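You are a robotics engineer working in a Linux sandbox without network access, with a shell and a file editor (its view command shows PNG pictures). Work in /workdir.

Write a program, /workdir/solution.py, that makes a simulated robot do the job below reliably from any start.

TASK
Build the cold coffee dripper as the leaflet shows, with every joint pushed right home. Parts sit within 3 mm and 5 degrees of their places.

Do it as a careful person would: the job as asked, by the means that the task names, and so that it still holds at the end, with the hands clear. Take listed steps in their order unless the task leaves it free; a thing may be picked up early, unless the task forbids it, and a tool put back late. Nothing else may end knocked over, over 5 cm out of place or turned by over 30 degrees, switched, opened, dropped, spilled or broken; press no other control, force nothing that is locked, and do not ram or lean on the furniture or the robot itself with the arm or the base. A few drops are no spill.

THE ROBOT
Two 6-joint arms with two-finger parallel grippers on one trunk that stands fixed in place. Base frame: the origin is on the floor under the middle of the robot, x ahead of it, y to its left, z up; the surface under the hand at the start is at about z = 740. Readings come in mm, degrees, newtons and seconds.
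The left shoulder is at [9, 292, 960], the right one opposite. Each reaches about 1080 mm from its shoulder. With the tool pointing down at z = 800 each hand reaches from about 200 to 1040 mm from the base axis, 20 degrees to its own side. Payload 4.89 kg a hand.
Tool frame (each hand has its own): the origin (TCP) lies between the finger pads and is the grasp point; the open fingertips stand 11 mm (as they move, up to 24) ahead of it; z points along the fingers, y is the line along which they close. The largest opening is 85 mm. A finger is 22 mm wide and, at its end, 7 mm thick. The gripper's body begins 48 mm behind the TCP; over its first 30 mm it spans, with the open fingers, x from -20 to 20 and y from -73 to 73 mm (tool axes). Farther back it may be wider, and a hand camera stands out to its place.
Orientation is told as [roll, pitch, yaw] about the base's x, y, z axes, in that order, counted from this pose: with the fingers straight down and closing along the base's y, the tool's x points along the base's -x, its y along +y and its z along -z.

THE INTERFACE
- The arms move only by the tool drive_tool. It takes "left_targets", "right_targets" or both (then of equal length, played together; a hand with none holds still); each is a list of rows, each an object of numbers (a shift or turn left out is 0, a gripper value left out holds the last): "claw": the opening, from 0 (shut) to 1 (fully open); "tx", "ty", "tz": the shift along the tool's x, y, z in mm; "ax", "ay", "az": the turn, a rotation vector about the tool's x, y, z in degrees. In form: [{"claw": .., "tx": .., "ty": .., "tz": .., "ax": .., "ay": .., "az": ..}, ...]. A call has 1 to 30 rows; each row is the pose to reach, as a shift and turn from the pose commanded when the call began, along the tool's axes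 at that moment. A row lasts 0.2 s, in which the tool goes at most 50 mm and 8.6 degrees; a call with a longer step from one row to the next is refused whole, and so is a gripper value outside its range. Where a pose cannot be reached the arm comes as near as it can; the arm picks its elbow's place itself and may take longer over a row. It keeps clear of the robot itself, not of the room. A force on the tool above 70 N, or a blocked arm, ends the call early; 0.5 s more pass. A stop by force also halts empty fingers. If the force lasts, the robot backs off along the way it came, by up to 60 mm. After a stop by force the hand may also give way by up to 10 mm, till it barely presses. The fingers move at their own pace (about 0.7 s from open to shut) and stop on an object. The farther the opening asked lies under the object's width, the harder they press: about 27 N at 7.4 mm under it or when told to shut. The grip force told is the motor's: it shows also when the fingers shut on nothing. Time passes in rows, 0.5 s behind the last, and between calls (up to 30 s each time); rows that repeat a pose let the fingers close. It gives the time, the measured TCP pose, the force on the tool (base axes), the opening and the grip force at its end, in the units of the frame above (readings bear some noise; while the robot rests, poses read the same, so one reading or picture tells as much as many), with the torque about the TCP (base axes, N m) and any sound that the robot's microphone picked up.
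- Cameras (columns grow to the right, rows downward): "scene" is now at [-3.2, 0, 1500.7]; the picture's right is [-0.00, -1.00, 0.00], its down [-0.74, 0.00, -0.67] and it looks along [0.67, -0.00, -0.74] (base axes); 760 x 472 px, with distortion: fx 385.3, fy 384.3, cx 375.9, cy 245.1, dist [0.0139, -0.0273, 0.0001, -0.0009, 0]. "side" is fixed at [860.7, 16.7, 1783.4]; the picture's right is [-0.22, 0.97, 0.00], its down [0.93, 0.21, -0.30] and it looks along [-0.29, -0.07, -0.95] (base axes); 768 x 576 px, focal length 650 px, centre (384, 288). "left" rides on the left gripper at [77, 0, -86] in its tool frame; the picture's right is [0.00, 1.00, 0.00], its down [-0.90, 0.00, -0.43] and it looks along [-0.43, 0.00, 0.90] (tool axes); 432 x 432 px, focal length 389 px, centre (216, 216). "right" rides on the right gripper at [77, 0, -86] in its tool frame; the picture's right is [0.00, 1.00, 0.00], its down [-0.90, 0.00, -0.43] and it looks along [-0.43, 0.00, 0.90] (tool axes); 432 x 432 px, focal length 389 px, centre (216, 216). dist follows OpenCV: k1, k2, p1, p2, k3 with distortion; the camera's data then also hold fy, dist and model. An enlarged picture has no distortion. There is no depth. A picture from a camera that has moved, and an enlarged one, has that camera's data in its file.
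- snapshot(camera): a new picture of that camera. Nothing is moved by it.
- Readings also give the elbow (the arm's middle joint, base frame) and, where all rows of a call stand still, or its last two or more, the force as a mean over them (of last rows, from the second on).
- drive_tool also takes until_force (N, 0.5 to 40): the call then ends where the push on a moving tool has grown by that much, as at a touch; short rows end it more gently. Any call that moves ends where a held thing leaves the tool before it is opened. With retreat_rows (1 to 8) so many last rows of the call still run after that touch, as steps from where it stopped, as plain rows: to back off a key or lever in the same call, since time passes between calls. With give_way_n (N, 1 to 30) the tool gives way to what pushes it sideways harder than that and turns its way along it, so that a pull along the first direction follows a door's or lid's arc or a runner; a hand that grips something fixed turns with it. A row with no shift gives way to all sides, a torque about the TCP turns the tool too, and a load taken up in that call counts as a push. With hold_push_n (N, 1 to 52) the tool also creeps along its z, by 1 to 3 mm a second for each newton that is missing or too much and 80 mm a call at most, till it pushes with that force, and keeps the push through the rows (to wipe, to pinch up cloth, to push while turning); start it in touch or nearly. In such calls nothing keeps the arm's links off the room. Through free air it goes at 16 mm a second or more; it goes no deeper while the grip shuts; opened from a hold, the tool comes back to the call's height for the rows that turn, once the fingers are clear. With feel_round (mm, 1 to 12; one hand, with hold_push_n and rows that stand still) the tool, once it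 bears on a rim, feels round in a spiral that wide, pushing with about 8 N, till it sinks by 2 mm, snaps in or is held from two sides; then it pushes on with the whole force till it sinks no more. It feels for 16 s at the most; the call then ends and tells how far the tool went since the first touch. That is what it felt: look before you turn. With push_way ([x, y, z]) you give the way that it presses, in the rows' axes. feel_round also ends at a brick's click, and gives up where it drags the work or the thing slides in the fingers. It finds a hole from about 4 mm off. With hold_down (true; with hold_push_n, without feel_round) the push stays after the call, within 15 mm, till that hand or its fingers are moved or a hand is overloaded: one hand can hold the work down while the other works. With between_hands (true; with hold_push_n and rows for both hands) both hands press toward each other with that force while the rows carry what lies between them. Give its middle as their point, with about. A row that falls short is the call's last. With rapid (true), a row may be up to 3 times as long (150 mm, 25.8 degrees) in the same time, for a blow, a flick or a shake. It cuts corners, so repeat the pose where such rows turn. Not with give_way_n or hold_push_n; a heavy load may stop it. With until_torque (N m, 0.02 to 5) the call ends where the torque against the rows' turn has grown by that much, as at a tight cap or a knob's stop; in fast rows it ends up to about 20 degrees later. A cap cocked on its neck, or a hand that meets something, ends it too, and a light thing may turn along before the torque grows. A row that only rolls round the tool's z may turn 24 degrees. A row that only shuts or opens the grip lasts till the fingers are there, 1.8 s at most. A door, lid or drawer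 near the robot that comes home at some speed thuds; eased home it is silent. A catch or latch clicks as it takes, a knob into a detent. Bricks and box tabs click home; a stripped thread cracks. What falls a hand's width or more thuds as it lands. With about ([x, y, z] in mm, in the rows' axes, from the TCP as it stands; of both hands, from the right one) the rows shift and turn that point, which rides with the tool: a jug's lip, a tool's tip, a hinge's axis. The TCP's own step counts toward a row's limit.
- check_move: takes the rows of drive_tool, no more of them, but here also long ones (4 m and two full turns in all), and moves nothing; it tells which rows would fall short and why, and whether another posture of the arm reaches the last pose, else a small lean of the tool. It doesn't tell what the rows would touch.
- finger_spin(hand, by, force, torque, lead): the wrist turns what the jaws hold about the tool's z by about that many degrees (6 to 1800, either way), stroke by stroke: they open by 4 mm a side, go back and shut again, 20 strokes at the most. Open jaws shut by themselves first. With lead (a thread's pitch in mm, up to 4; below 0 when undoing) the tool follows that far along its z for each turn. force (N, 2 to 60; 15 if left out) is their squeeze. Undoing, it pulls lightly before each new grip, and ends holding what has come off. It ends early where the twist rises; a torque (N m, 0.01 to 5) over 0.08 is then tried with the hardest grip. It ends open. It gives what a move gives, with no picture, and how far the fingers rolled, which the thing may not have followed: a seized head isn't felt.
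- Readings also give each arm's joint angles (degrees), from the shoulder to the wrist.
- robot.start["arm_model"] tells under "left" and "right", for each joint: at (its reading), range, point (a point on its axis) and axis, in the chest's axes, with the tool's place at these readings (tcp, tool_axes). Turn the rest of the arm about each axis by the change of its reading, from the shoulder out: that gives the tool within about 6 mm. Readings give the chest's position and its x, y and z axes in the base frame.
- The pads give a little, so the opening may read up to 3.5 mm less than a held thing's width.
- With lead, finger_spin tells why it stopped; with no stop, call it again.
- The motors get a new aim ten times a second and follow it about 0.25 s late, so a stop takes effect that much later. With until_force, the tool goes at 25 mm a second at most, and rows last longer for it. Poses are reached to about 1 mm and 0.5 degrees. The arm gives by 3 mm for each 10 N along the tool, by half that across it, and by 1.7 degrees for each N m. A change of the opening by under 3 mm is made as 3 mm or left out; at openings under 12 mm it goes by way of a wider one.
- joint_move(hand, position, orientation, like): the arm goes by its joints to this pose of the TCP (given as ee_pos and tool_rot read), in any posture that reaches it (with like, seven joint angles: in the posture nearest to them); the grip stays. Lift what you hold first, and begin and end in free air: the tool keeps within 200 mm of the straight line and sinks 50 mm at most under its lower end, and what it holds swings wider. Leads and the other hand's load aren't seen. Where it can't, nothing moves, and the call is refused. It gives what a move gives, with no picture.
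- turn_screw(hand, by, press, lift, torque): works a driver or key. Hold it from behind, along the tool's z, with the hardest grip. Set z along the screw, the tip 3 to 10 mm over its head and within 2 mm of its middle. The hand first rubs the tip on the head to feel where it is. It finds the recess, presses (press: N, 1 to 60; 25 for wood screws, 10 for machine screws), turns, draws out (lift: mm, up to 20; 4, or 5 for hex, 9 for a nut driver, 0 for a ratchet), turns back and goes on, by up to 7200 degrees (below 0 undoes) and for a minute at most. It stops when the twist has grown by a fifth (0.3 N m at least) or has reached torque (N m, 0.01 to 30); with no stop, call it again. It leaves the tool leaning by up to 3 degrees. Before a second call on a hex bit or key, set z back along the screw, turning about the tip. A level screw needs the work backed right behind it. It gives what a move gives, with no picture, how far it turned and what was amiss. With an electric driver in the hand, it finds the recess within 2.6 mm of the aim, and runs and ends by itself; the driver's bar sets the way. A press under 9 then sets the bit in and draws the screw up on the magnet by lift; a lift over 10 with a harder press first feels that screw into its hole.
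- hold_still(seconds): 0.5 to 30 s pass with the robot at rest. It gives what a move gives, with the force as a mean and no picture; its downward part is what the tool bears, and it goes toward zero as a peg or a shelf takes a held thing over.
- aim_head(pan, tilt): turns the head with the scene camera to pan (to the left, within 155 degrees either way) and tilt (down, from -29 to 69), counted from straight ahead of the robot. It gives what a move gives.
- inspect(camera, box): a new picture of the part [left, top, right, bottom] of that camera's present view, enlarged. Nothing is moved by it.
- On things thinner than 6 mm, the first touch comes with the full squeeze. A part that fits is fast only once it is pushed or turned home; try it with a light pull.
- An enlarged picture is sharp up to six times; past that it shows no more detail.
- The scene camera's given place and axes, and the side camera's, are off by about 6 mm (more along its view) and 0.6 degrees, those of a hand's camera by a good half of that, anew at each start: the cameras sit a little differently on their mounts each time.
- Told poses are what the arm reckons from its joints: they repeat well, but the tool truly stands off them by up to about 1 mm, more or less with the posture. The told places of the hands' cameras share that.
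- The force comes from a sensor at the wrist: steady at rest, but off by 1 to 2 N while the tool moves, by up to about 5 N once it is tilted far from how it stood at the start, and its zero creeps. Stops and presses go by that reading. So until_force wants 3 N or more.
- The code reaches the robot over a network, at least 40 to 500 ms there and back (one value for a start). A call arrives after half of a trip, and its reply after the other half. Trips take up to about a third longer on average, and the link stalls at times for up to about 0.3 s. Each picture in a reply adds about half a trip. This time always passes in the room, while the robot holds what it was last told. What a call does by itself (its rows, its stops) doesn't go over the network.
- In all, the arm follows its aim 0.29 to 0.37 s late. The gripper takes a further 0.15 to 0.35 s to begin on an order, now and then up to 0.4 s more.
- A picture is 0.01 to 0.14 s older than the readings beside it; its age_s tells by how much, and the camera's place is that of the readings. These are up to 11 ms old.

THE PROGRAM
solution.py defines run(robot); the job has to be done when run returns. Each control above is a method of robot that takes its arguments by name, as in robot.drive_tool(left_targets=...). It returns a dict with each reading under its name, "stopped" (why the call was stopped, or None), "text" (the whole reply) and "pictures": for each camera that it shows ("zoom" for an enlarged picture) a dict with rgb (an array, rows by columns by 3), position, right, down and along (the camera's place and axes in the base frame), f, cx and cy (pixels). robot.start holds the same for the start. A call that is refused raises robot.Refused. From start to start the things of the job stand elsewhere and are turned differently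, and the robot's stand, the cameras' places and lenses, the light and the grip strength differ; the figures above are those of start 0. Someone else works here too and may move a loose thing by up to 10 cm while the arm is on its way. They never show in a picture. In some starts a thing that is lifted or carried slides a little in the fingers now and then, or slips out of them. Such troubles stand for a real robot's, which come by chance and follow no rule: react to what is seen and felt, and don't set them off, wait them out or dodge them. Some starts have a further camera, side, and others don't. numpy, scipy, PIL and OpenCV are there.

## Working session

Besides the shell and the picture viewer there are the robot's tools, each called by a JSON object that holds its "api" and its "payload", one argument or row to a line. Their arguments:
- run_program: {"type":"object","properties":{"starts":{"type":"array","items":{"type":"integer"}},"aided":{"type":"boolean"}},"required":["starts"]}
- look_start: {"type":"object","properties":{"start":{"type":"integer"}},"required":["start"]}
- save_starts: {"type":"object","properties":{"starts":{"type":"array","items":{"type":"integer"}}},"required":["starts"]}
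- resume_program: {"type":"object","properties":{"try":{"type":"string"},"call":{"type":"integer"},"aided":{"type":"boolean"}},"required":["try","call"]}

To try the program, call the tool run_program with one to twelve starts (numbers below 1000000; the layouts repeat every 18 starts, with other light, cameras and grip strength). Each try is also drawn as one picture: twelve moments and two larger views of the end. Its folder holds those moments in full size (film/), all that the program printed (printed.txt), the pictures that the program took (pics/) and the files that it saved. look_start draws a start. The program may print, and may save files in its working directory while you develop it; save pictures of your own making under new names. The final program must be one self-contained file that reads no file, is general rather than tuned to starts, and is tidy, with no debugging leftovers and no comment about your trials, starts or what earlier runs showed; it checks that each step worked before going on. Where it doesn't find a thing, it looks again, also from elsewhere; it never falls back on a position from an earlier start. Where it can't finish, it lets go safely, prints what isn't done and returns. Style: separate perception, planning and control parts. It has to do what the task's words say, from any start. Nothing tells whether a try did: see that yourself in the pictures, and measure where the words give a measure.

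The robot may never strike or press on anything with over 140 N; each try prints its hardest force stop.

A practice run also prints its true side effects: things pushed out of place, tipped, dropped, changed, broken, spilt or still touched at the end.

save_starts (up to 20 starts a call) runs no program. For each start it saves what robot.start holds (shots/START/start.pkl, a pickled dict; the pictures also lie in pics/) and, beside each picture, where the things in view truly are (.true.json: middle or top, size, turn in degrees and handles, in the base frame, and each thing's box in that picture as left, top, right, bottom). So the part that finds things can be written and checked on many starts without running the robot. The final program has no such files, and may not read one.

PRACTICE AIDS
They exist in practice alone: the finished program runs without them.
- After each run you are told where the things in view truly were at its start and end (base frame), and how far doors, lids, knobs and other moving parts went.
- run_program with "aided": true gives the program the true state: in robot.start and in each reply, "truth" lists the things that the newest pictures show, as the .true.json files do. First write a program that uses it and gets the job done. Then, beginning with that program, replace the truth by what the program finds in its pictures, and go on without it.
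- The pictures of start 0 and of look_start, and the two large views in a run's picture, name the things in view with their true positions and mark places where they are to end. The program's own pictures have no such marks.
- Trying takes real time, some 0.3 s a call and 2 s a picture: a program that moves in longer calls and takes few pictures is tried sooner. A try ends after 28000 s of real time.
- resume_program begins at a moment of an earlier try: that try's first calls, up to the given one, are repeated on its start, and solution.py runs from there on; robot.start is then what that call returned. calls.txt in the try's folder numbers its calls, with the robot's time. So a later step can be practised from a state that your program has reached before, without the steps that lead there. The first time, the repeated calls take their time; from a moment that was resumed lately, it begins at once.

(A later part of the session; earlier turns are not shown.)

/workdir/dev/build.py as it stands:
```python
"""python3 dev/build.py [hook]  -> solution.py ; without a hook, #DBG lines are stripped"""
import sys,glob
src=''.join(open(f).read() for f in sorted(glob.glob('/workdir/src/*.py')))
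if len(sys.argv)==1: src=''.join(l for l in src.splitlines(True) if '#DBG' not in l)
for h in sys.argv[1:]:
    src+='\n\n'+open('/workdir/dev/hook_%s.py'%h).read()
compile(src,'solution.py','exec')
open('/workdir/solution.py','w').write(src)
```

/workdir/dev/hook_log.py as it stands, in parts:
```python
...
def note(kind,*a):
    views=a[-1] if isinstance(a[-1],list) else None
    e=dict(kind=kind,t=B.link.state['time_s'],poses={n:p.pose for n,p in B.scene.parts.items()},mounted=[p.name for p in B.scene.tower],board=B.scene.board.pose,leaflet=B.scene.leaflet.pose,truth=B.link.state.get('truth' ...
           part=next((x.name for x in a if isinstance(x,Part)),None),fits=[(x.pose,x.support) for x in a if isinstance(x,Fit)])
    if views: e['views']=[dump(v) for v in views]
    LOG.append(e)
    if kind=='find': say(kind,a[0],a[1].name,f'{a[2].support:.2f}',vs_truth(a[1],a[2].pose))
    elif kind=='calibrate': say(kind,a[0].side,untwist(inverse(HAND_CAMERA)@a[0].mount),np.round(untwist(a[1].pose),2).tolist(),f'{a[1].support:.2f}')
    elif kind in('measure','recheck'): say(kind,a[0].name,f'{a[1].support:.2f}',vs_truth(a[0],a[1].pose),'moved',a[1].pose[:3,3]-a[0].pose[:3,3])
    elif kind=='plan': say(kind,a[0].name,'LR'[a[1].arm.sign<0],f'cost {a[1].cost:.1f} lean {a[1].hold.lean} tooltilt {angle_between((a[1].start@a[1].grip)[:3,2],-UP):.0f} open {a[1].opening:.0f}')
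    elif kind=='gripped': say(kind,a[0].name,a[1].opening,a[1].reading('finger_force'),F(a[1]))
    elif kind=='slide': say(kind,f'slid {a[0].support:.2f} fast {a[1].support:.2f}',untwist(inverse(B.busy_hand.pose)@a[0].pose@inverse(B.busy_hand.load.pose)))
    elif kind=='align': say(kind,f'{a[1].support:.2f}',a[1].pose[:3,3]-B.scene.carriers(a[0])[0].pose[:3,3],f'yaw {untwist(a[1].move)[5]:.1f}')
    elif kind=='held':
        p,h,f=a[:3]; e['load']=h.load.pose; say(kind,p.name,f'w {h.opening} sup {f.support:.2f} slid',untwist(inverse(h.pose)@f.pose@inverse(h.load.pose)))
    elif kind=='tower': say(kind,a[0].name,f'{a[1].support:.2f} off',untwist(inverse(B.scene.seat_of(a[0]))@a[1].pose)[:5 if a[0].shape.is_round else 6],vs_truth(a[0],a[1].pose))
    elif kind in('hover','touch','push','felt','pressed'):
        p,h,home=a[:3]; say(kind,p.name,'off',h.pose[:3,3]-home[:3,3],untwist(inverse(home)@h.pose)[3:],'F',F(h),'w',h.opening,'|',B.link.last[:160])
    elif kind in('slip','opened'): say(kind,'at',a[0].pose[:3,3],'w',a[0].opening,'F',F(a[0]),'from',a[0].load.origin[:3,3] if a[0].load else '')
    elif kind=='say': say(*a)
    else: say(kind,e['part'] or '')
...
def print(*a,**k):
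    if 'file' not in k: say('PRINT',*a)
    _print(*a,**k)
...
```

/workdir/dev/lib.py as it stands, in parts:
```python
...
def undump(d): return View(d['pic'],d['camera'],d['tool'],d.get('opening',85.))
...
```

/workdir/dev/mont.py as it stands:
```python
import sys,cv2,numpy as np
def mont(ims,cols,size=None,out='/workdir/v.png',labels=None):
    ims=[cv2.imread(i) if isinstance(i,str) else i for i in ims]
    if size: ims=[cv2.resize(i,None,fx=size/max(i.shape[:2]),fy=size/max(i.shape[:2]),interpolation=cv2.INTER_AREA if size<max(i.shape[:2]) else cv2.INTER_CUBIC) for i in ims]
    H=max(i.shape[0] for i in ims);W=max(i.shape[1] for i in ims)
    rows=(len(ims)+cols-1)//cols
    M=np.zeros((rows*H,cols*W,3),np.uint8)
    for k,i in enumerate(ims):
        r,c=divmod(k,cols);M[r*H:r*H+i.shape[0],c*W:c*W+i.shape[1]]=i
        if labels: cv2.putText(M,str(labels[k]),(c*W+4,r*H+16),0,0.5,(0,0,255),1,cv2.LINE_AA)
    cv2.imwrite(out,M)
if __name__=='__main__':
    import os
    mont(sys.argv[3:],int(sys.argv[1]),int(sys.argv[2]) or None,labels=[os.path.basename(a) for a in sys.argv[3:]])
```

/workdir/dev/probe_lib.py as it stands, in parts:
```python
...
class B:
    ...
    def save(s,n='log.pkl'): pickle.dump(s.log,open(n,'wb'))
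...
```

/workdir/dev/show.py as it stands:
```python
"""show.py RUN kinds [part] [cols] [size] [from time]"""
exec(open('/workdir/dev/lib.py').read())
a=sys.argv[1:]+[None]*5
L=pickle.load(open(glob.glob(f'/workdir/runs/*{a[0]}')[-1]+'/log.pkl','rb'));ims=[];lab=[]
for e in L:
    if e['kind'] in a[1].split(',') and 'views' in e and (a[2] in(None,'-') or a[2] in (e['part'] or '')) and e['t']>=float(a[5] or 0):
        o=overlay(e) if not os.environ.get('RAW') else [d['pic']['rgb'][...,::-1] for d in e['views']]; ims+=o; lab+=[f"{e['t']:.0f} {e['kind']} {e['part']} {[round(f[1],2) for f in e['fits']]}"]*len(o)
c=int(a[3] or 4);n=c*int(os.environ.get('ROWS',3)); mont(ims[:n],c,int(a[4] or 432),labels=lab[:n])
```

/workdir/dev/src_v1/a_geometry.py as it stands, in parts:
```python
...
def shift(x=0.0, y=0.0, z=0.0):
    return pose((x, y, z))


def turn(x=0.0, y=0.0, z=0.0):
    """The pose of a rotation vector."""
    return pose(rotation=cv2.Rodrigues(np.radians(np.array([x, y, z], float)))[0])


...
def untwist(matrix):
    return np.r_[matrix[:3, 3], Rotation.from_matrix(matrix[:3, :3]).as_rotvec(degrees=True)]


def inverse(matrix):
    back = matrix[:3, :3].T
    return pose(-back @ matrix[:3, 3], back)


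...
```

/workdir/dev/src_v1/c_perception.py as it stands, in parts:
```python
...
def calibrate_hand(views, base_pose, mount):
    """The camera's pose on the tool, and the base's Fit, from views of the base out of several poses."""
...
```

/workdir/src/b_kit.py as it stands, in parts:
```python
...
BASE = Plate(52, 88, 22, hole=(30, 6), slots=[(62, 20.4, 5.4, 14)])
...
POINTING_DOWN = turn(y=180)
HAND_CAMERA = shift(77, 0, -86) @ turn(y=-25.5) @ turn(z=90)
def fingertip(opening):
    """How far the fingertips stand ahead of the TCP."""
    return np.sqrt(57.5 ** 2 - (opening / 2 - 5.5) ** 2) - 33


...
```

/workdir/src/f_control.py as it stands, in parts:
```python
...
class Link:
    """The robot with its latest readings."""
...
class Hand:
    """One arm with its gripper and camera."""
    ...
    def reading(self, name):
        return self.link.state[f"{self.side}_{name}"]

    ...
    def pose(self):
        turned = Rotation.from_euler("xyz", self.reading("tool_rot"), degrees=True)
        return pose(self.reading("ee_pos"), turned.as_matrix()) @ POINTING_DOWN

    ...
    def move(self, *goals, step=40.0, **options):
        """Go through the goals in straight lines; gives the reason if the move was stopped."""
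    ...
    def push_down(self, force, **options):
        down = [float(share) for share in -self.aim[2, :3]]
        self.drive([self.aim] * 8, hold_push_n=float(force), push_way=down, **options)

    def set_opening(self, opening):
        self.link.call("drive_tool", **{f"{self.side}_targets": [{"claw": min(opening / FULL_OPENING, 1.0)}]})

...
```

View /workdir/runs/009_start0/film.png

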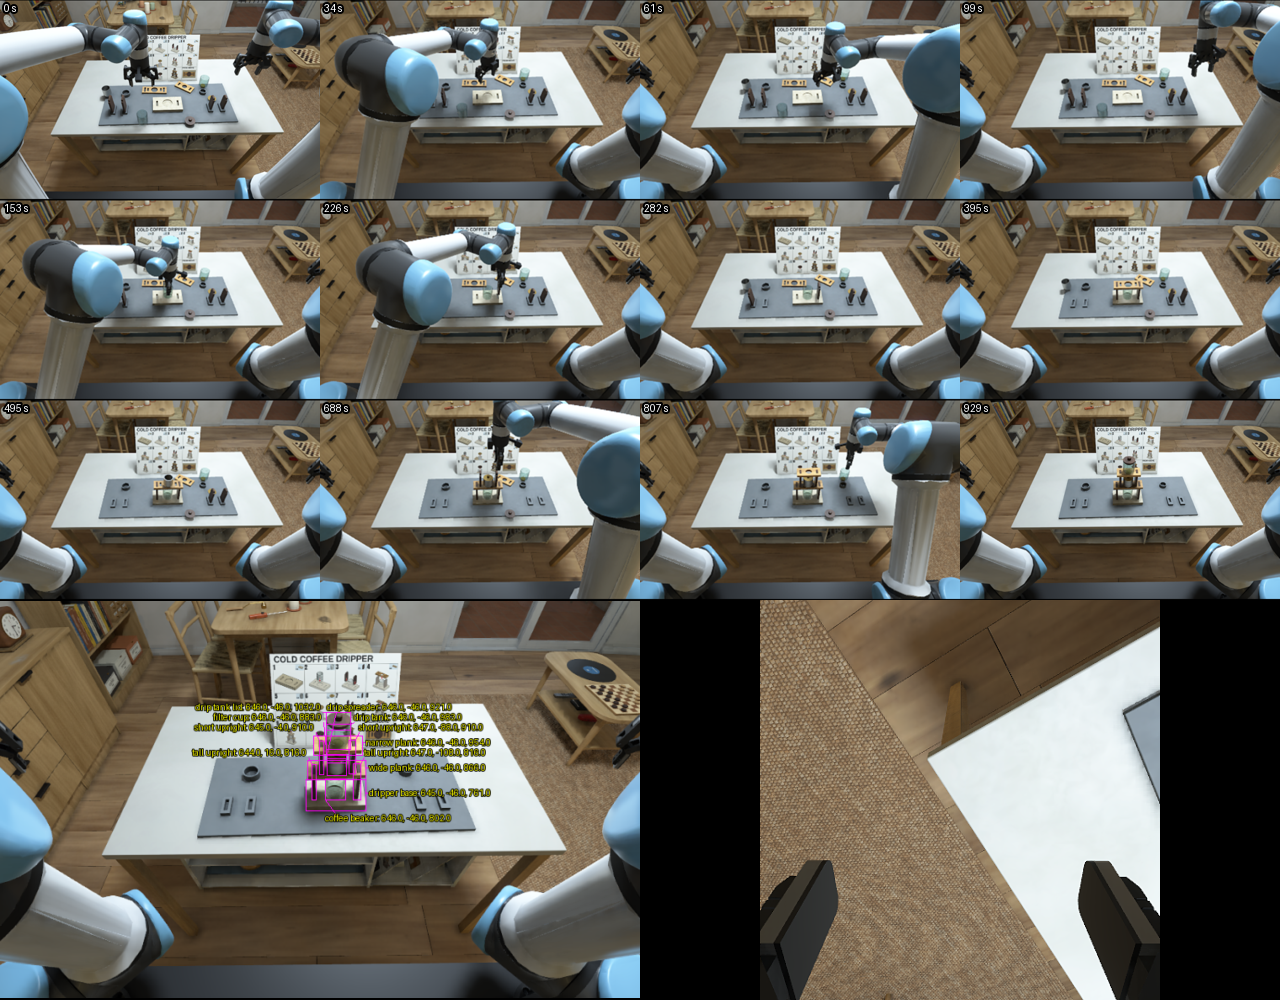

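```bash
cd /workdir && sed -i "s/'|',B.link.last\[:160\])/'|',B.link.last[:200] if kind=='push' else '')/" dev/hook_log.py; grep -e calibrate -e ' tower ' -e ' align ' -e pressed runs/009_start4/log.txt | cut -c1-150 | head -40; for k in 0 3; do grep -e ' tower ' runs/009_start$k/log.txt | cut -c1-150 | tail -n $((k==0?4:22)); tail -1 runs/009_start$k/log.txt; done; python3 dev/show.py 009_start4 tower "wide plank" 4 432
```

```text
  34.5 c19 calibrate left [ 0.8 -3.7 -1.5  0.4 -0.4  0. ] [540.75, 49.26, 748.71, -0.0, -0.0, 1.89] 0.89
  69.0 c35 calibrate right [ 0.5  0.8  5.1  0.3  0.  -0.1] [540.96, 48.91, 749.49, 0.0, -0.0, 1.93] 0.89
 161.7 c72 align 0.96 [-0.1  0.5 -0.1] yaw -0.0
 181.1 c82 align 0.86 [ 0.1 -0.2 -0.2] yaw 0.1
 181.1 c82 tower beaker 0.73 off [ 1.  -0.2  2.9 -0.5 -0.4] at [541.7  49.3 804.1] tilt 0.7 err [-0.3  0.3  0.1] true tilt 0
 192.0 c86 pressed beaker off [ 0.4 -1.3 -4.9] [ 0.  -0.4  0.2] F [-7.1  2.8 39.5] w 54.8 | 
 201.1 c92 align 0.83 [-0.3  0.2 -0. ] yaw -0.1
 201.1 c92 tower beaker 0.74 off [ 0.6 -0.3 -0.1  0.2  0.3] at [541.5  49.  801.1] tilt 0.3 err [ 0.5  0.  -0.9] true tilt 0
 227.4 c105 align 0.88 [ 0.2 -0.3  0. ] yaw 0.0
 246.1 c115 align 0.91 [ 0.1  0.1 -0.2] yaw 0.0
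 246.1 c115 tower right tall upright 0.89 off [ 0.  -0.7  0.7 -0.3 -0.1  0.3] at [543.  -13.2 815.7] tilt 0.3 err [ 0.  -0.2 -0.3] true tilt 0
 268.8 c122 pressed right tall upright off [ 0.1  1.1 -0.5] [ 0.2 -0.3  0. ] F [-9.1 -3.8 48.6] w 0.0 | 
 278.8 c128 align 0.86 [ 0.2 -0.6  0.3] yaw -0.0
 278.8 c128 tower right tall upright 0.90 off [-0.1 -0.1  1.2  0.2  0.1 -0.3] at [543.3 -13.6 816.6] tilt 0.2 err [ 0.3 -0.6  0.6] true tilt 0
 318.2 c144 align 0.91 [-0.7  0.5 -0. ] yaw 0.0
 337.4 c154 align 0.87 [ 0.3  0.1 -0.2] yaw 0.0
 337.4 c154 tower left tall upright 0.92 off [-0.1 -0.1  1.   0.4  0.1  0.7] at [538.7 110.7 816.2] tilt 0.4 err [-0.3 -0.3  0.2] true tilt 0
 350.0 c158 pressed left tall upright off [ 0.3 -1.5 -0.8] [-0.2 -0.   0.1] F [-10.1   2.7  46.2] w 0.0 | 
 359.5 c164 align 0.71 [ 0.4 -0.4  0.2] yaw -0.2
 359.5 c164 tower left tall upright 0.94 off [ 0.   0.1  1.  -0.1 -0.1  1. ] at [539.2 111.  816.4] tilt 0.2 err [0.2 0.  0.4] true tilt 0
 385.0 c176 align 0.83 [-0.1 -0.  -0. ] yaw -0.1
 404.0 c186 align 0.73 [ 0.3 -0.1 -0.9] yaw 0.2
 404.0 c186 tower wide plank 0.98 off [ 0.1 -0.1  1.6  0.2 -0.1 -0.1] at [541.3  48.5 866.1] tilt 0.2 err [0.3 0.5 0.1] true tilt 0
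 416.0 c190 pressed wide plank off [ 0.7 -1.  -0.6] [-0.3  0.  -0.2] F [-9.1  4.3 48.9] w 0.0 | 
 425.1 c194 pressed wide plank off [ 0.7 -0.9 -0.6] [-0.3  0.  -0.1] F [-7.4  4.3 48.1] w 0.0 | 
 434.3 c198 pressed wide plank off [ 0.5 -1.  -0.6] [-0.3 -0.1  0. ] F [-6.3  3.3 48.6] w 0.0 | 
 443.6 c204 align 0.75 [-0.1  0.1 -0.3] yaw -0.0
 443.6 c204 tower wide plank 0.95 off [ 0.3  0.4  1.6  0.2 -0.2 -0. ] at [541.4  49.1 865.8] tilt 0.3 err [ 0.4  0.1 -0.2] true tilt 0
 449.4 c208 align 0.78 [-0.1  0.  -0.1] yaw -0.0
 449.4 c208 tower wide plank 0.95 off [ 0.3  0.4  1.6  0.2 -0.1 -0.1] at [541.3  49.2 865.8] tilt 0.3 err [ 0.3  0.2 -0.2] true tilt 0
 459.6 c212 pressed wide plank off [ 0.5 -0.9 -0.4] [-0.3  0.1 -0.2] F [-8.7  3.7 49.6] w 0.0 | 
 468.7 c216 pressed wide plank off [ 0.3 -0.6 -0.3] [-0.2 -0.2  0.4] F [-9.9  5.1 48.5] w 0.0 | 
 477.9 c220 pressed wide plank off [ 1.4 -1.6 -0.3] [-0.4  0.2 -0.2] F [-5.8  3.2 47.2] w 0.0 | 
 487.3 c226 align 0.76 [ 0.2 -0.1 -0.1] yaw -0.1
 487.3 c226 tower wide plank 0.97 off [ 0.1  0.7  1.8  0.1 -0.2  0.1] at [541.4  49.3 865.8] tilt 0.3 err [ 0.4  0.3 -0.2] true tilt 0
 493.1 c230 align 0.79 [ 0.  -0.1 -0.1] yaw 0.1
 493.1 c230 tower wide plank 0.95 off [ 0.1  0.7  1.8  0.2 -0.1 -0. ] at [541.2  49.2 865.8] tilt 0.2 err [ 0.2  0.2 -0.2] true tilt 0
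 503.4 c234 pressed wide plank off [ 0.4 -0.7 -0.6] [-0.6 -0.2  0.1] F [-5.7  3.1 49.1] w 0.0 | 
 512.6 c238 pressed wide plank off [ 0.7 -0.4 -0.6] [-0.5 -0.   0.2] F [-6.4  4.3 48.1] w 0.0 | 
 521.7 c242 pressed wide plank off [ 0.2 -1.  -0.5] [-0.5  0.1 -0. ] F [-5.7  3.6 49.1] w 0.0 | 
 839.7 c407 tower tank 0.82 off [ 0.7  0.1  5.6 -0.  -0.7] at [646.6 -45.7 988.7] tilt 0.7 err [ 0.6 -0.7 -0.3] true tilt 0
 859.2 c417 tower tank 0.81 off [ 0.3 -0.  -0.1 -0.1 -0.2] at [646.6 -46.  982.7] tilt 0.2 err [ 0.6 -0.  -0.3] true tilt 0
 904.2 c440 tower lid 0.90 off [0.2 0.1 0.6 0.1 0.3] at [ 646.8  -45.5 1032.4] tilt 0.3 err [-0.2 -0.5  0.4] true tilt 0
 923.5 c450 tower lid 0.89 off [0.2 0.1 0.6 0.1 0.2] at [ 646.6  -45.9 1032.1] tilt 0.2 err [0.6 0.1 0.1] true tilt 0
 928.5 c451 END cpu 43.860522294
 178.9 c84 tower beaker 0.71 off [ 0.4 -0.3 -0.2 -0.1  0.3] at [649.9  -3.8 801.1] tilt 0.3 err [-0.1  0.2 -0.9] true tilt 0
 205.4 c95 tower beaker 0.77 off [ 0.6 -0.3 -0.1 -0.   0.1] at [649.9  -4.  801.3] tilt 0.1 err [-0.1  0.  -0.7] true tilt 0
 258.1 c120 tower right tall upright 0.93 off [ 0.2  0.1  1.2  0.3 -0.1  0.9] at [645.8 -65.5 816.4] tilt 0.3 err [-0.2  0.5  0.4] true tilt 0
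 285.3 c132 tower right tall upright 0.91 off [-0.1 -0.2  1.   0.  -0.  -0.2] at [645.4 -65.7 816.1] tilt 0.0 err [-0.6  0.3  0.1] true tilt 0
 340.9 c158 tower left tall upright 0.87 off [0.3 0.3 1.  0.1 0.1 0.5] at [653.9  58.5 816. ] tilt 0.2 err [-0.1  0.5  0. ] true tilt 0
 361.9 c168 tower left tall upright 0.93 off [-0.   0.   1.3 -0.   0.1  0.5] at [653.5  58.4 816.1] tilt 0.1 err [-0.5  0.4  0.1] true tilt 0
 404.9 c191 tower wide plank 0.95 off [ 0.1 -0.6  1.4 -0.   0.3 -0.3] at [649.7  -4.7 866.2] tilt 0.3 err [-0.3  0.3  0.2] true tilt 0
 449.7 c211 tower wide plank 0.98 off [ 0.2 -0.1  1.1  0.   0.  -0. ] at [650.   -4.1 866.2] tilt 0.0 err [-0.  -0.1  0.2] true tilt 0
 502.9 c236 tower filter cup 0.88 off [ 0.2 -0.3  1.  -0.1 -0.2] at [650.8  -4.1 884. ] tilt 0.2 err [-0.2 -0.1  0. ] true tilt 0
 530.7 c248 tower filter cup 0.94 off [ 0.2 -0.1  0.5 -0.1 -0. ] at [650.6  -3.5 883.3] tilt 0.1 err [-0.4 -0.5  0.3] true tilt 0
 573.6 c271 tower spreader 0.95 off [0.4 0.2 1.  0.  0.3] at [651.4  -2.4 921. ] tilt 0.3 err [0.4 0.6 0. ] true tilt 0
 595.8 c281 tower spreader 0.96 off [ 0.3  0.2  0.2  0.  -0.1] at [650.8  -2.9 921. ] tilt 0.1 err [-0.2  0.1  0. ] true tilt 0
 641.6 c305 tower left short upright 0.94 off [ 0.   0.1  1.4 -0.1  0.2  1.2] at [653.2  39.1 910. ] tilt 0.2 err [0.2 0.1 0. ] true tilt 0
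 669.8 c317 tower left short upright 0.92 off [-0.  -0.4  1.4 -0.2  0.1 -0.1] at [653.1  38.9 910.1] tilt 0.3 err [ 0.1 -0.1  0.1] true tilt 0
 720.5 c342 tower right short upright 0.96 off [ 0.1  0.1  1.8  0.  -0.   0.5] at [648.  -45.  910.2] tilt 0.0 err [0.  0.  0.2] true tilt 0
 740.5 c352 tower right short upright 0.95 off [-0.2  0.3  1.3 -0.1  0.2  0.5] at [647.6 -45.4 910. ] tilt 0.2 err [-0.4 -0.4 -0. ] true tilt 0
 789.1 c375 tower narrow plank 0.97 off [0.3 0.2 1.  0.  0.2 0. ] at [651.4  -2.8 953.9] tilt 0.2 err [ 0.4  0.2 -0.1] true tilt 0
 826.5 c393 tower narrow plank 0.98 off [0.1 0.1 1.2 0.1 0.1 0.1] at [650.8  -3.6 953.8] tilt 0.1 err [-0.2 -0.6 -0.2] true tilt 0
 874.7 c416 tower tank 0.88 off [ 0.3  0.4  0.8  0.3 -0.4] at [651.   -3.7 982.7] tilt 0.5 err [ 0.   0.3 -0.3] true tilt 0
 893.6 c426 tower tank 0.86 off [ 0.4 -0.1  0.7 -0.  -0.3] at [650.7  -4.3 982.5] tilt 0.3 err [-0.3 -0.3 -0.5] true tilt 0
 936.6 c449 tower lid 0.94 off [ 0.4 -0.   1.5 -0.1  0.1] at [ 651.4   -3.9 1032.2] tilt 0.1 err [-0.6  0.1  0.2] true tilt 0
 956.2 c459 tower lid 0.91 off [ 0.4  0.   1.4 -0.1  0. ] at [ 651.4   -3.5 1032.2] tilt 0.1 err [ 0.4 -0.5  0.2] true tilt 0
 961.4 c460 END cpu 44.790257431
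```

View /workdir/v.png

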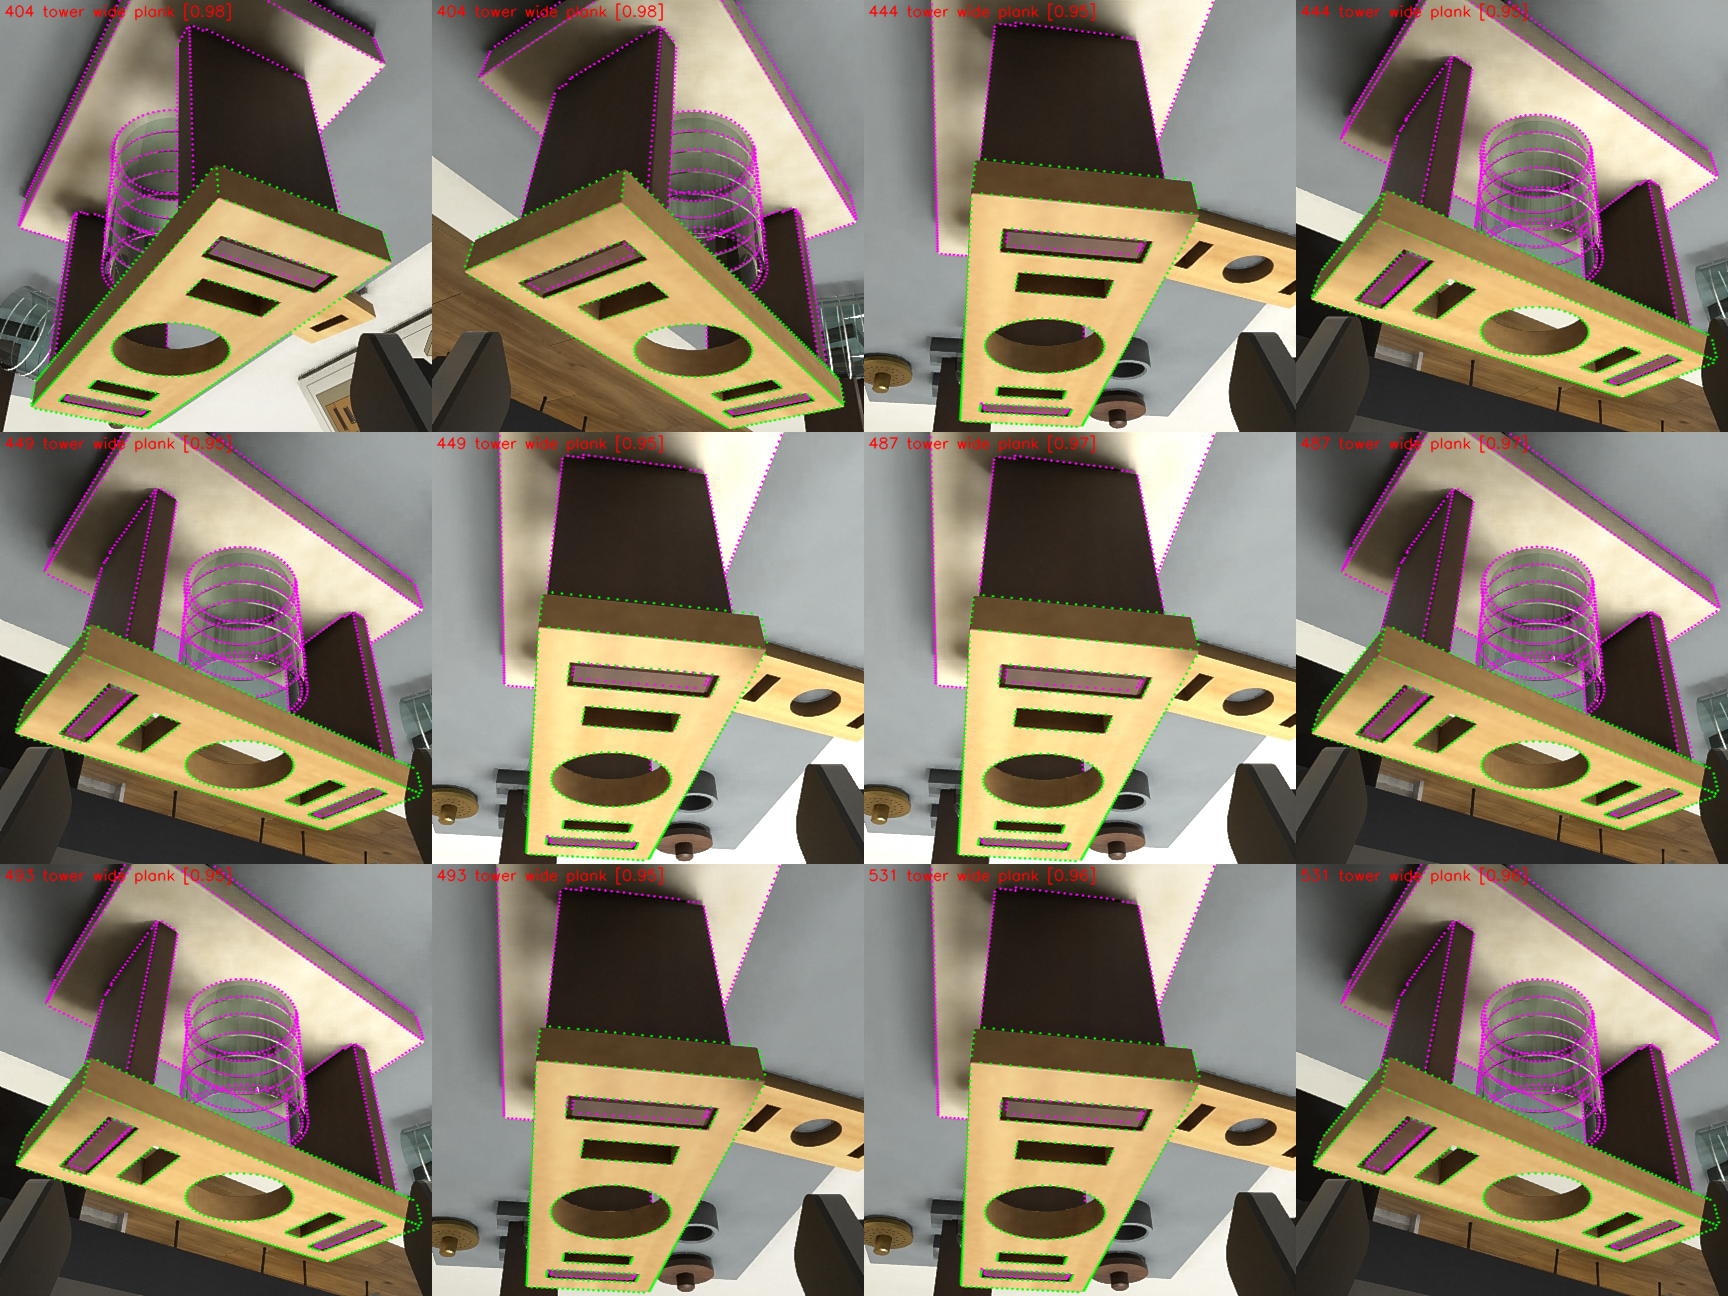

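```bash
cd /workdir && grep -h -E '(felt|pressed|push|touch) (beaker|filter cup|tank)' runs/009_start*/log.txt | cut -c1-120; cat > dev/t16.py <<'EOF'
exec(open('/workdir/dev/lib.py').read())
import copy
full=list(BASE.lines)
for run in sorted(glob.glob('runs/00[89]_start*')):
    L=pickle.load(open(run+'/log.pkl','rb'))
    for e in L:
        if e['kind']=='calibrate':
            vs=[undump(d) for d in e['views']]; o=[]
            for var in (full, full[:4]+full[8:]):
                BASE.lines=var; BASE._creases={}
                P=e['fits'][0][0]; m=HAND_CAMERA
                for _ in range(3): m,f=calibrate_hand(vs,P,m); P=f.pose
                o.append(f'{untwist(P)[:3]} {f.support:.2f} {untwist(inverse(HAND_CAMERA)@m)[:3]}')
            print(run[5:],*o)
EOF
OMP_NUM_THREADS=1 python3 dev/t16.py
```

```text
 155.9 c74 touch beaker off [ 0.3 -0.3  4.2] [-0.   0.1  0. ] F [ 0.5 -0.4  0.2] w 57.7 | stopped in row 9 (left hand): 
 158.3 c75 push beaker off [ 0.4 -0.3  3. ] [0.2 0.2 0. ] F [-1.   1.9 13.6] w 57.7 | 
 184.7 c86 felt beaker off [-0.8  0.8  0.6] [-0.  -0.1 -0.1] F [ 0.2 -0.1  1. ] w 48.4 | stopped in row 11 (right hand):
 187.6 c87 pressed beaker off [-0.7  1.8 -2.2] [-0.1 -0.5 -0.2] F [-7.7 -2.8 48.1] w 46.8 | 
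 476.0 c223 touch filter cup off [0.6 0.3 7.7] [ 0.1 -0.1  0.1] F [-0.1 -0.6  0. ] w 50.7 | stopped in row 10 (left hand
 478.3 c224 push filter cup off [ 0.6 -0.1  3.1] [ 0.1 -0.2  0.2] F [-2.2  1.5 13.7] w 50.7 | 
 504.4 c235 felt filter cup off [-0.2  0.9  0.2] [-0.1 -0.2  0.1] F [-0.4 -0.3  1.4] w 41.7 | stopped in row 12 (right h
 506.7 c236 pressed filter cup off [ 0.9  1.1 -5. ] [-0.3 -0.5  0.2] F [-6.  -1.8 46.2] w 40.0 | 
 825.8 c399 touch tank off [ 0.4 -0.1  8.6] [-0.1 -0.  -0.1] F [ 0.6 -0.6 -2.8] w 57.1 | stopped in row 10 (right hand):
 828.2 c400 push tank off [0.5 0.4 5.4] [-0.5  0.1 -0.1] F [-0.9 -1.6 13.6] w 57.1 | 
 847.1 c410 felt tank off [-0.1 -0.   0.2] [-0.   0.1  0.3] F [ 0.1 -0.1  1.3] w 47.9 | stopped in row 11 (right hand): 
 850.1 c411 pressed tank off [  0.7  -0.1 -19.4] [-0.1 -0.7  0.2] F [-0.9 -0.6 27.4] w 80.4 | 
 165.3 c76 touch beaker off [ 0.4 -0.2  4.3] [0.1 0.1 0. ] F [-0.4  0.4  0. ] w 57.1 | stopped in row 9 (left hand): the
 167.6 c77 push beaker off [ 1.  -0.  -0.3] [0.  0.2 0. ] F [-2.3  2.1 20.3] w 57.1 | 
 192.9 c88 felt beaker off [ 1.6 -0.4  0.4] [ 0.   0.2 -0. ] F [ 0.5 -0.3  1.3] w 48.3 | stopped in row 11 (right hand):
 196.1 c89 pressed beaker off [ 1.7 -0.3 -0.7] [ 0.  -0.6  0.1] F [-10.7  -5.3  52.3] w 52.1 | 
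 489.7 c228 touch filter cup off [ 0.4 -0.2  9. ] [ 0.  -0.2 -0.1] F [ 0.1  0.6 -1.6] w 50.8 | stopped in row 10 (left h
 492.1 c229 push filter cup off [ 0.4 -0.4  0.9] [-0.1 -0.5 -0.1] F [-3.   2.6 18.2] w 50.8 | 
 519.5 c241 felt filter cup off [-0.6  0.6 -0.1] [ 0.  -0.2  0.1] F [0.2 0.8 1.8] w 41.6 | stopped in row 12 (right hand
 522.5 c242 pressed filter cup off [ 0.1  1.3 -4.5] [-0.2 -0.6  0.2] F [-5.8 -2.9 43.7] w 53.5 | 
 861.3 c408 touch tank off [-0.2 -0.1 10.9] [ 0.1 -0.3 -0. ] F [-0.2  0.5  0.6] w 58.0 | stopped in row 9 (right hand): 
 863.6 c409 push tank off [-0.1 -0.   0.7] [ 0.4  0.1 -0. ] F [-1.6  1.4 18.1] w 58.0 | 
 882.3 c419 felt tank off [ 0.2 -0.1  0.4] [ 0.1  0.1 -0.1] F [-0.3 -0.1  0.6] w 48.1 | stopped in row 11 (right hand): 
 885.4 c420 pressed tank off [ 0.2  1.2 -1.2] [-0.  -0.8 -0.1] F [-3.2  0.7 46.4] w 48.3 | 
 166.2 c74 touch beaker off [ 0.4 -0.1  4.4] [-0.2  0.1 -0.1] F [-0.2  0.3  0.9] w 58.0 | stopped in row 9 (left hand): 
 168.6 c75 push beaker off [ 0.6 -0.2  2.4] [-0.1 -0.  -0.1] F [-2.9  1.7 16.4] w 58.0 | 
 188.6 c85 felt beaker off [ 0.2 -0.   0.1] [ 0.  -0.1  0.2] F [0.5 0.4 1.5] w 48.0 | stopped in row 12 (left hand): the
 192.0 c86 pressed beaker off [ 0.4 -1.3 -4.9] [ 0.  -0.4  0.2] F [-7.1  2.8 39.5] w 54.8 | 
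008_start0 [644.25 -46.95 749.32] 0.94 [4.24 4.32 0.65] [644.26 -46.97 749.22] 0.98 [4.15 4.09 0.98]
008_start0 [644.9  -46.51 749.34] 0.86 [-0.88  0.16 -3.84] [644.88 -46.49 749.23] 0.95 [-0.92  0.02 -3.6 ]
008_start3 [649.32  -3.53 749.62] 0.92 [-0.94  2.8   2.11] [649.34  -3.54 749.55] 0.97 [-1.    2.69  2.32]
008_start3 [648.99  -3.69 749.26] 0.91 [-0.91 -0.92  0.68] [649.    -3.68 749.2 ] 0.98 [-0.99 -1.11  0.98]
009_start0 [644.18 -47.02 749.06] 0.94 [4.   4.65 0.83] [644.21 -47.02 749.09] 0.98 [3.99 4.47 0.97]
009_start0 [644.86 -46.48 749.51] 0.87 [-0.27  0.52 -4.13] [644.83 -46.46 749.34] 0.95 [-0.29  0.37 -3.83]
009_start3 [649.21  -3.59 749.31] 0.93 [-0.92  2.25  2.42] [649.21  -3.58 749.23] 0.98 [-0.92  2.11  2.65]
009_start3 [649.11  -3.7  749.63] 0.93 [-0.56 -0.71  0.37] [649.11  -3.7  749.59] 0.98 [-0.67 -0.91  0.66]
009_start4 [540.75  49.26 748.71] 0.89 [ 0.84 -3.74 -1.52] [540.72  49.27 748.66] 0.98 [ 0.85 -3.9  -1.3 ]
009_start4 [540.96  48.91 749.49] 0.89 [0.51 0.79 5.1 ] [540.94  48.93 749.35] 0.97 [0.48 0.63 5.38]
```

```bash
cd /workdir && sed -n '405,412p' runs/009_start0/calls.txt | cut -c1-150; cat > dev/hook_exp.py <<'EOF'
np.set_printoptions(precision=1,suppress=True,linewidth=200)
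def note(*a): pass
def run(robot):
    st=dict(robot.start); 
    import pickle
    s0=pickle.load(open('/workdir/shots/0/start.pkl','rb')) if False else None
    link=Link(robot); link.state['pictures']={'right':None}
    link.state.setdefault('arm_model',{'right':{'point':[[9,-292,0]]}})
    h=Hand(link,'right'); top=np.array([646.3,-46.0,1026.0])
    F=lambda: np.array(h.reading('contact_force'))
    h.move(shift(z=60)@h.aim)
    for op,dy in ((42,0),(38,0),(45,0),(34,0),(42,1.5),(38,1.5),(40,-1.5),(40,0)):
        tool=shift(*top)@shift(y=dy)@POINTING_DOWN@shift(z=-fingertip(op))
        h.move(shift(z=60)@tool); h.set_opening(op); h.move(shift(z=15)@tool)
        h.move(shift(z=-8)@tool,step=3,until_force=6); o=[f'op {op} dy {dy} touch {h.pose[:3,3]-tool[:3,3]} w {h.opening}']
        for f in (48,):
            h.push_down(f); o.append(f'| {h.pose[:3,3]-tool[:3,3]} w {h.opening} F {F()} ff {h.reading("finger_force")}')
        print(*o)
        h.move(shift(z=25)@tool,step=10)
EOF
python3 dev/build.py exp
```

```text
405 836.1 s inspect
406 839.7 s drive_tool
407 839.8 s inspect
408 841.9 s drive_tool
409 844.2 s drive_tool
410 847.1 s drive_tool
411 850.1 s drive_tool
412 851.6 s drive_tool
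```

{"api": "resume_program", "payload": {
  "try": "009_start0",
  "call": 407
}}

```text
start 0: the program ran to its end; ended at 930 s after 49 calls; force stops 0; side effects: none; picture: runs/010_start0/film.png
truly, at the start (base frame, mm): dripper base middle [645.0, -47.0, 761.0], turned -89.0 degrees; coffee beaker middle [528.0, 95.0, 786.0], turned 42.0 degrees; tall upright middle [610.0, 203.0, 807.0], turned -89.0 degrees; tall upright middle [609.0, 273.0, 807.0], turned -89.0 degrees; wide plank middle [773.0, 33.0, 756.0], turned 88.0 degrees; short upright middle [619.0, -297.0, 801.0], turned -89.0 degrees; short upright middle [620.0, -367.0, 801.0], turned -89.0 degrees; narrow plank middle [801.0, -168.0, 756.0], turned 54.0 degrees; filter cup middle [735.0, 330.0, 782.0], turned 111.0 degrees; drip spreader middle [692.0, -327.0, 762.0], turned -111.0 degrees; drip tank middle [804.0, -290.0, 792.0], turned 56.0 degrees; drip tank lid middle [523.0, -167.0, 763.0], turned -178.0 degrees; coffee dripper parts board middle [675.0, -46.0, 756.0], turned -89.0 degrees
truly, at the end (base frame, mm): dripper base middle [645.0, -47.0, 761.0], turned -89.0 degrees; coffee beaker middle [646.0, -47.0, 802.0], turned 29.0 degrees; tall upright middle [647.0, -111.0, 816.0], turned -89.0 degrees; tall upright middle [644.0, 13.0, 816.0], turned -89.0 degrees; wide plank middle [646.0, -52.0, 866.0], turned 91.0 degrees; short upright middle [645.0, -14.0, 911.0], turned -89.0 degrees; short upright middle [647.0, -98.0, 911.0], turned -89.0 degrees; narrow plank middle [646.0, -60.0, 955.0], turned 91.0 degrees; filter cup middle [646.0, -52.0, 884.0], turned 74.0 degrees; drip spreader middle [646.0, -52.0, 921.0], turned -82.0 degrees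; drip tank middle [646.0, -60.0, 985.0], turned 83.0 degrees; drip tank lid middle [523.0, -167.0, 763.0], turned -178.0 degrees; coffee dripper parts board middle [675.0, -46.0, 756.0], turned -89.0 degrees; coffee dripper leaflet middle [977.0, -57.0, 873.0], turned -90.0 degrees
op 42 dy 0 touch [0.  0.3 5.4] w 42.0 | [ 0.7  1.7 -3.4] w 49.3 F [-1.2  0.7 42.4] ff 13.6
op 38 dy 0 touch [ 0.1  0.4 -0.4] w 38.9 | [ 0.5  0.8 -7.2] w 37.2 F [-1.7  1.  47.4] ff 6.0
op 45 dy 0 touch [ 0.2  0.1 -0.3] w 44.8 | [ 1.   1.3 -1. ] w 41.7 F [-2.2 -0.3 48.6] ff 15.9
op 34 dy 0 touch [ 0.4  0.1 -0.5] w 34.7 | [  0.3   1.7 -43.3] w 44.0 F [-0.1  3.7  6.6] ff 3.2
op 42 dy 1.5 touch [ 0.2 -1.  -9. ] w 42.3 | [  0.2   0.  -41.7] w 44.5 F [-1.2  0.7 31.3] ff 4.9
op 38 dy 1.5 touch [ 0.2  0.1 -7.8] w 38.4 | [  0.7   0.7 -41.5] w 40.0 F [-1.8  0.5 30.4] ff 3.8
op 40 dy -1.5 touch [0.  0.7 0.6] w 38.9 | [  0.1   1.  -43.1] w 49.6 F [-0.2  2.8  4. ] ff 1.8
op 40 dy 0 touch [ 0.3 -0.5  0.3] w 40.3 | [  0.    0.5 -44.7] w 49.6 F [-1.   3.   6.5] ff 2.5
```

```bash
cd /workdir && cat > dev/hook_exp.py <<'EOF'
np.set_printoptions(precision=1,suppress=True,linewidth=200)
def note(*a): pass
def run(robot):
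    link=Link(robot); link.state['pictures']={'right':None}
    link.state.setdefault('arm_model',{'right':{'point':[[9,-292,0]]}})
    h=Hand(link,'right'); top=np.array([646.3,-46.0,1026.0])
    F=lambda: np.array(h.reading('contact_force'))
    h.move(shift(z=60)@h.aim); h.set_opening(0)
    for yaw,dx,dy in ((0,0,0),(0,0,1.5),(0,1.5,0),(90,0,0),(90,1.5,0),(90,0,1.5)):
        tool=shift(*top)@shift(dx,dy)@turn(z=yaw)@POINTING_DOWN@shift(z=-fingertip(0))
        h.move(shift(z=40)@tool); h.move(shift(z=-10)@tool)
        h.move(shift(z=-60)@tool,step=3,until_force=6); o=[f'yaw {yaw} d {dx,dy} touch {h.pose[:3,3]-tool[:3,3]} w {h.opening}']
        for f in (25,48):
            h.push_down(f); o.append(f'| {h.pose[:3,3]-tool[:3,3]} w {h.opening} F {F()} T {np.array(h.reading("wrist_torque"))}')
        if (dx,dy)==(0,0):
            from PIL import Image
            Image.fromarray(robot.inspect(camera='scene',box=[360,90,487,169])['pictures']['zoom']['rgb']).save(f'k{yaw}.png')
        s=h.move(shift(z=10)@h.aim,step=2); o.append(f'| up F {F()} {s}')
        print(*o)
        h.move(shift(z=40)@tool,step=10)
EOF
python3 dev/build.py exp
```

```text
(no output)
```

{"api": "resume_program", "payload": {
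  "try": "009_start0",
  "call": 407
}}

```text
start 0: the program ran to its end; ended at 940 s after 46 calls; force stops 0; side effects: none; picture: runs/011_start0/film.png
truly, at the start (base frame, mm): dripper base middle [645.0, -47.0, 761.0], turned -89.0 degrees; coffee beaker middle [528.0, 95.0, 786.0], turned 42.0 degrees; tall upright middle [610.0, 203.0, 807.0], turned -89.0 degrees; tall upright middle [609.0, 273.0, 807.0], turned -89.0 degrees; wide plank middle [773.0, 33.0, 756.0], turned 88.0 degrees; short upright middle [619.0, -297.0, 801.0], turned -89.0 degrees; short upright middle [620.0, -367.0, 801.0], turned -89.0 degrees; narrow plank middle [801.0, -168.0, 756.0], turned 54.0 degrees; filter cup middle [735.0, 330.0, 782.0], turned 111.0 degrees; drip spreader middle [692.0, -327.0, 762.0], turned -111.0 degrees; drip tank middle [804.0, -290.0, 792.0], turned 56.0 degrees; drip tank lid middle [523.0, -167.0, 763.0], turned -178.0 degrees; coffee dripper parts board middle [675.0, -46.0, 756.0], turned -89.0 degrees
truly, at the end (base frame, mm): dripper base middle [646.0, -46.0, 761.0], turned -89.0 degrees; coffee beaker middle [646.0, -46.0, 802.0], turned 29.0 degrees; tall upright middle [647.0, -108.0, 816.0], turned -89.0 degrees; tall upright middle [645.0, 16.0, 816.0], turned -89.0 degrees; wide plank middle [646.0, -46.0, 866.0], turned 91.0 degrees; short upright middle [645.0, -4.0, 910.0], turned -89.0 degrees; short upright middle [647.0, -88.0, 910.0], turned -89.0 degrees; narrow plank middle [646.0, -46.0, 954.0], turned 91.0 degrees; filter cup middle [646.0, -46.0, 883.0], turned 74.0 degrees; drip spreader middle [646.0, -46.0, 921.0], turned -82.0 degrees; drip tank middle [646.0, -46.0, 983.0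], turned 82.0 degrees; drip tank lid middle [523.0, -167.0, 763.0], turned -178.0 degrees; coffee dripper parts board middle [675.0, -46.0, 756.0], turned -89.0 degrees; coffee dripper leaflet middle [977.0, -57.0, 873.0], turned -90.0 degrees
yaw 0 d (0, 0) touch [  0.6   0.3 -39. ] w 0.0 | [  0.5   0.2 -45. ] w 0.0 F [-0.3 -0.4 24.1] T [-0.3  0.  -0. ] | [  0.9   1.1 -45.3] w 0.0 F [-2.3 -1.3 47.6] T [-0.3  0.3 -0. ] | up F [-0.8 -0.7 28.3] None
yaw 0 d (0, 1.5) touch [  0.1  -0.2 -44.1] w 0.0 | [  0.4   0.5 -44.7] w 0.0 F [-0.5  0.  23.9] T [ 0.2  0.1 -0. ] | [  0.6   1.3 -45.2] w 0.0 F [-2.4 -1.1 47.7] T [ 0.1  0.2 -0. ] | up F [-1.1 -0.6 27.8] None
yaw 0 d (1.5, 0) touch [  0.2   0.4 -44.7] w 0.0 | [  0.7   0.5 -45.1] w 0.0 F [-0.9 -1.5 26.4] T [-0.1 -0.1  0. ] | [  1.2   0.4 -45.4] w 0.0 F [-1.8 -0.2 47.8] T [-0.2  0.2 -0. ] | up F [-1.3  0.3 30.3] None
yaw 90 d (0, 0) touch [ -0.2   0.  -44.9] w 0.0 | [  0.    0.3 -45.1] w 0.0 F [-2.5  0.6 24.6] T [-0.1  0.2 -0. ] | [  0.3   0.5 -45.4] w 0.0 F [-4.4 -0.3 48. ] T [-0.2  0.5 -0. ] | up F [-2.8  0.4 28.3] None
yaw 90 d (1.5, 0) touch [  0.8  -0.3 -44.1] w 0.0 | [  0.9   0.  -44.5] w 0.0 F [-0.9  0.8 24.1] T [-0.1 -0.1 -0. ] | [  0.9   0.5 -45.1] w 0.0 F [-2.9 -0.5 47.7] T [-0.1  0.1 -0. ] | up F [-1.6  0.3 30.1] None
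yaw 90 d (0, 1.5) touch [  0.3  -0.4 -44.5] w 0.0 | [  0.7   0.3 -45.1] w 0.0 F [-2.4  0.4 24.7] T [0.1 0.2 0. ] | [  0.7   0.8 -45.3] w 0.0 F [-4.6 -1.  48.5] T [ 0.   0.5 -0. ] | up F [-1.5  0.  28.9] None
```

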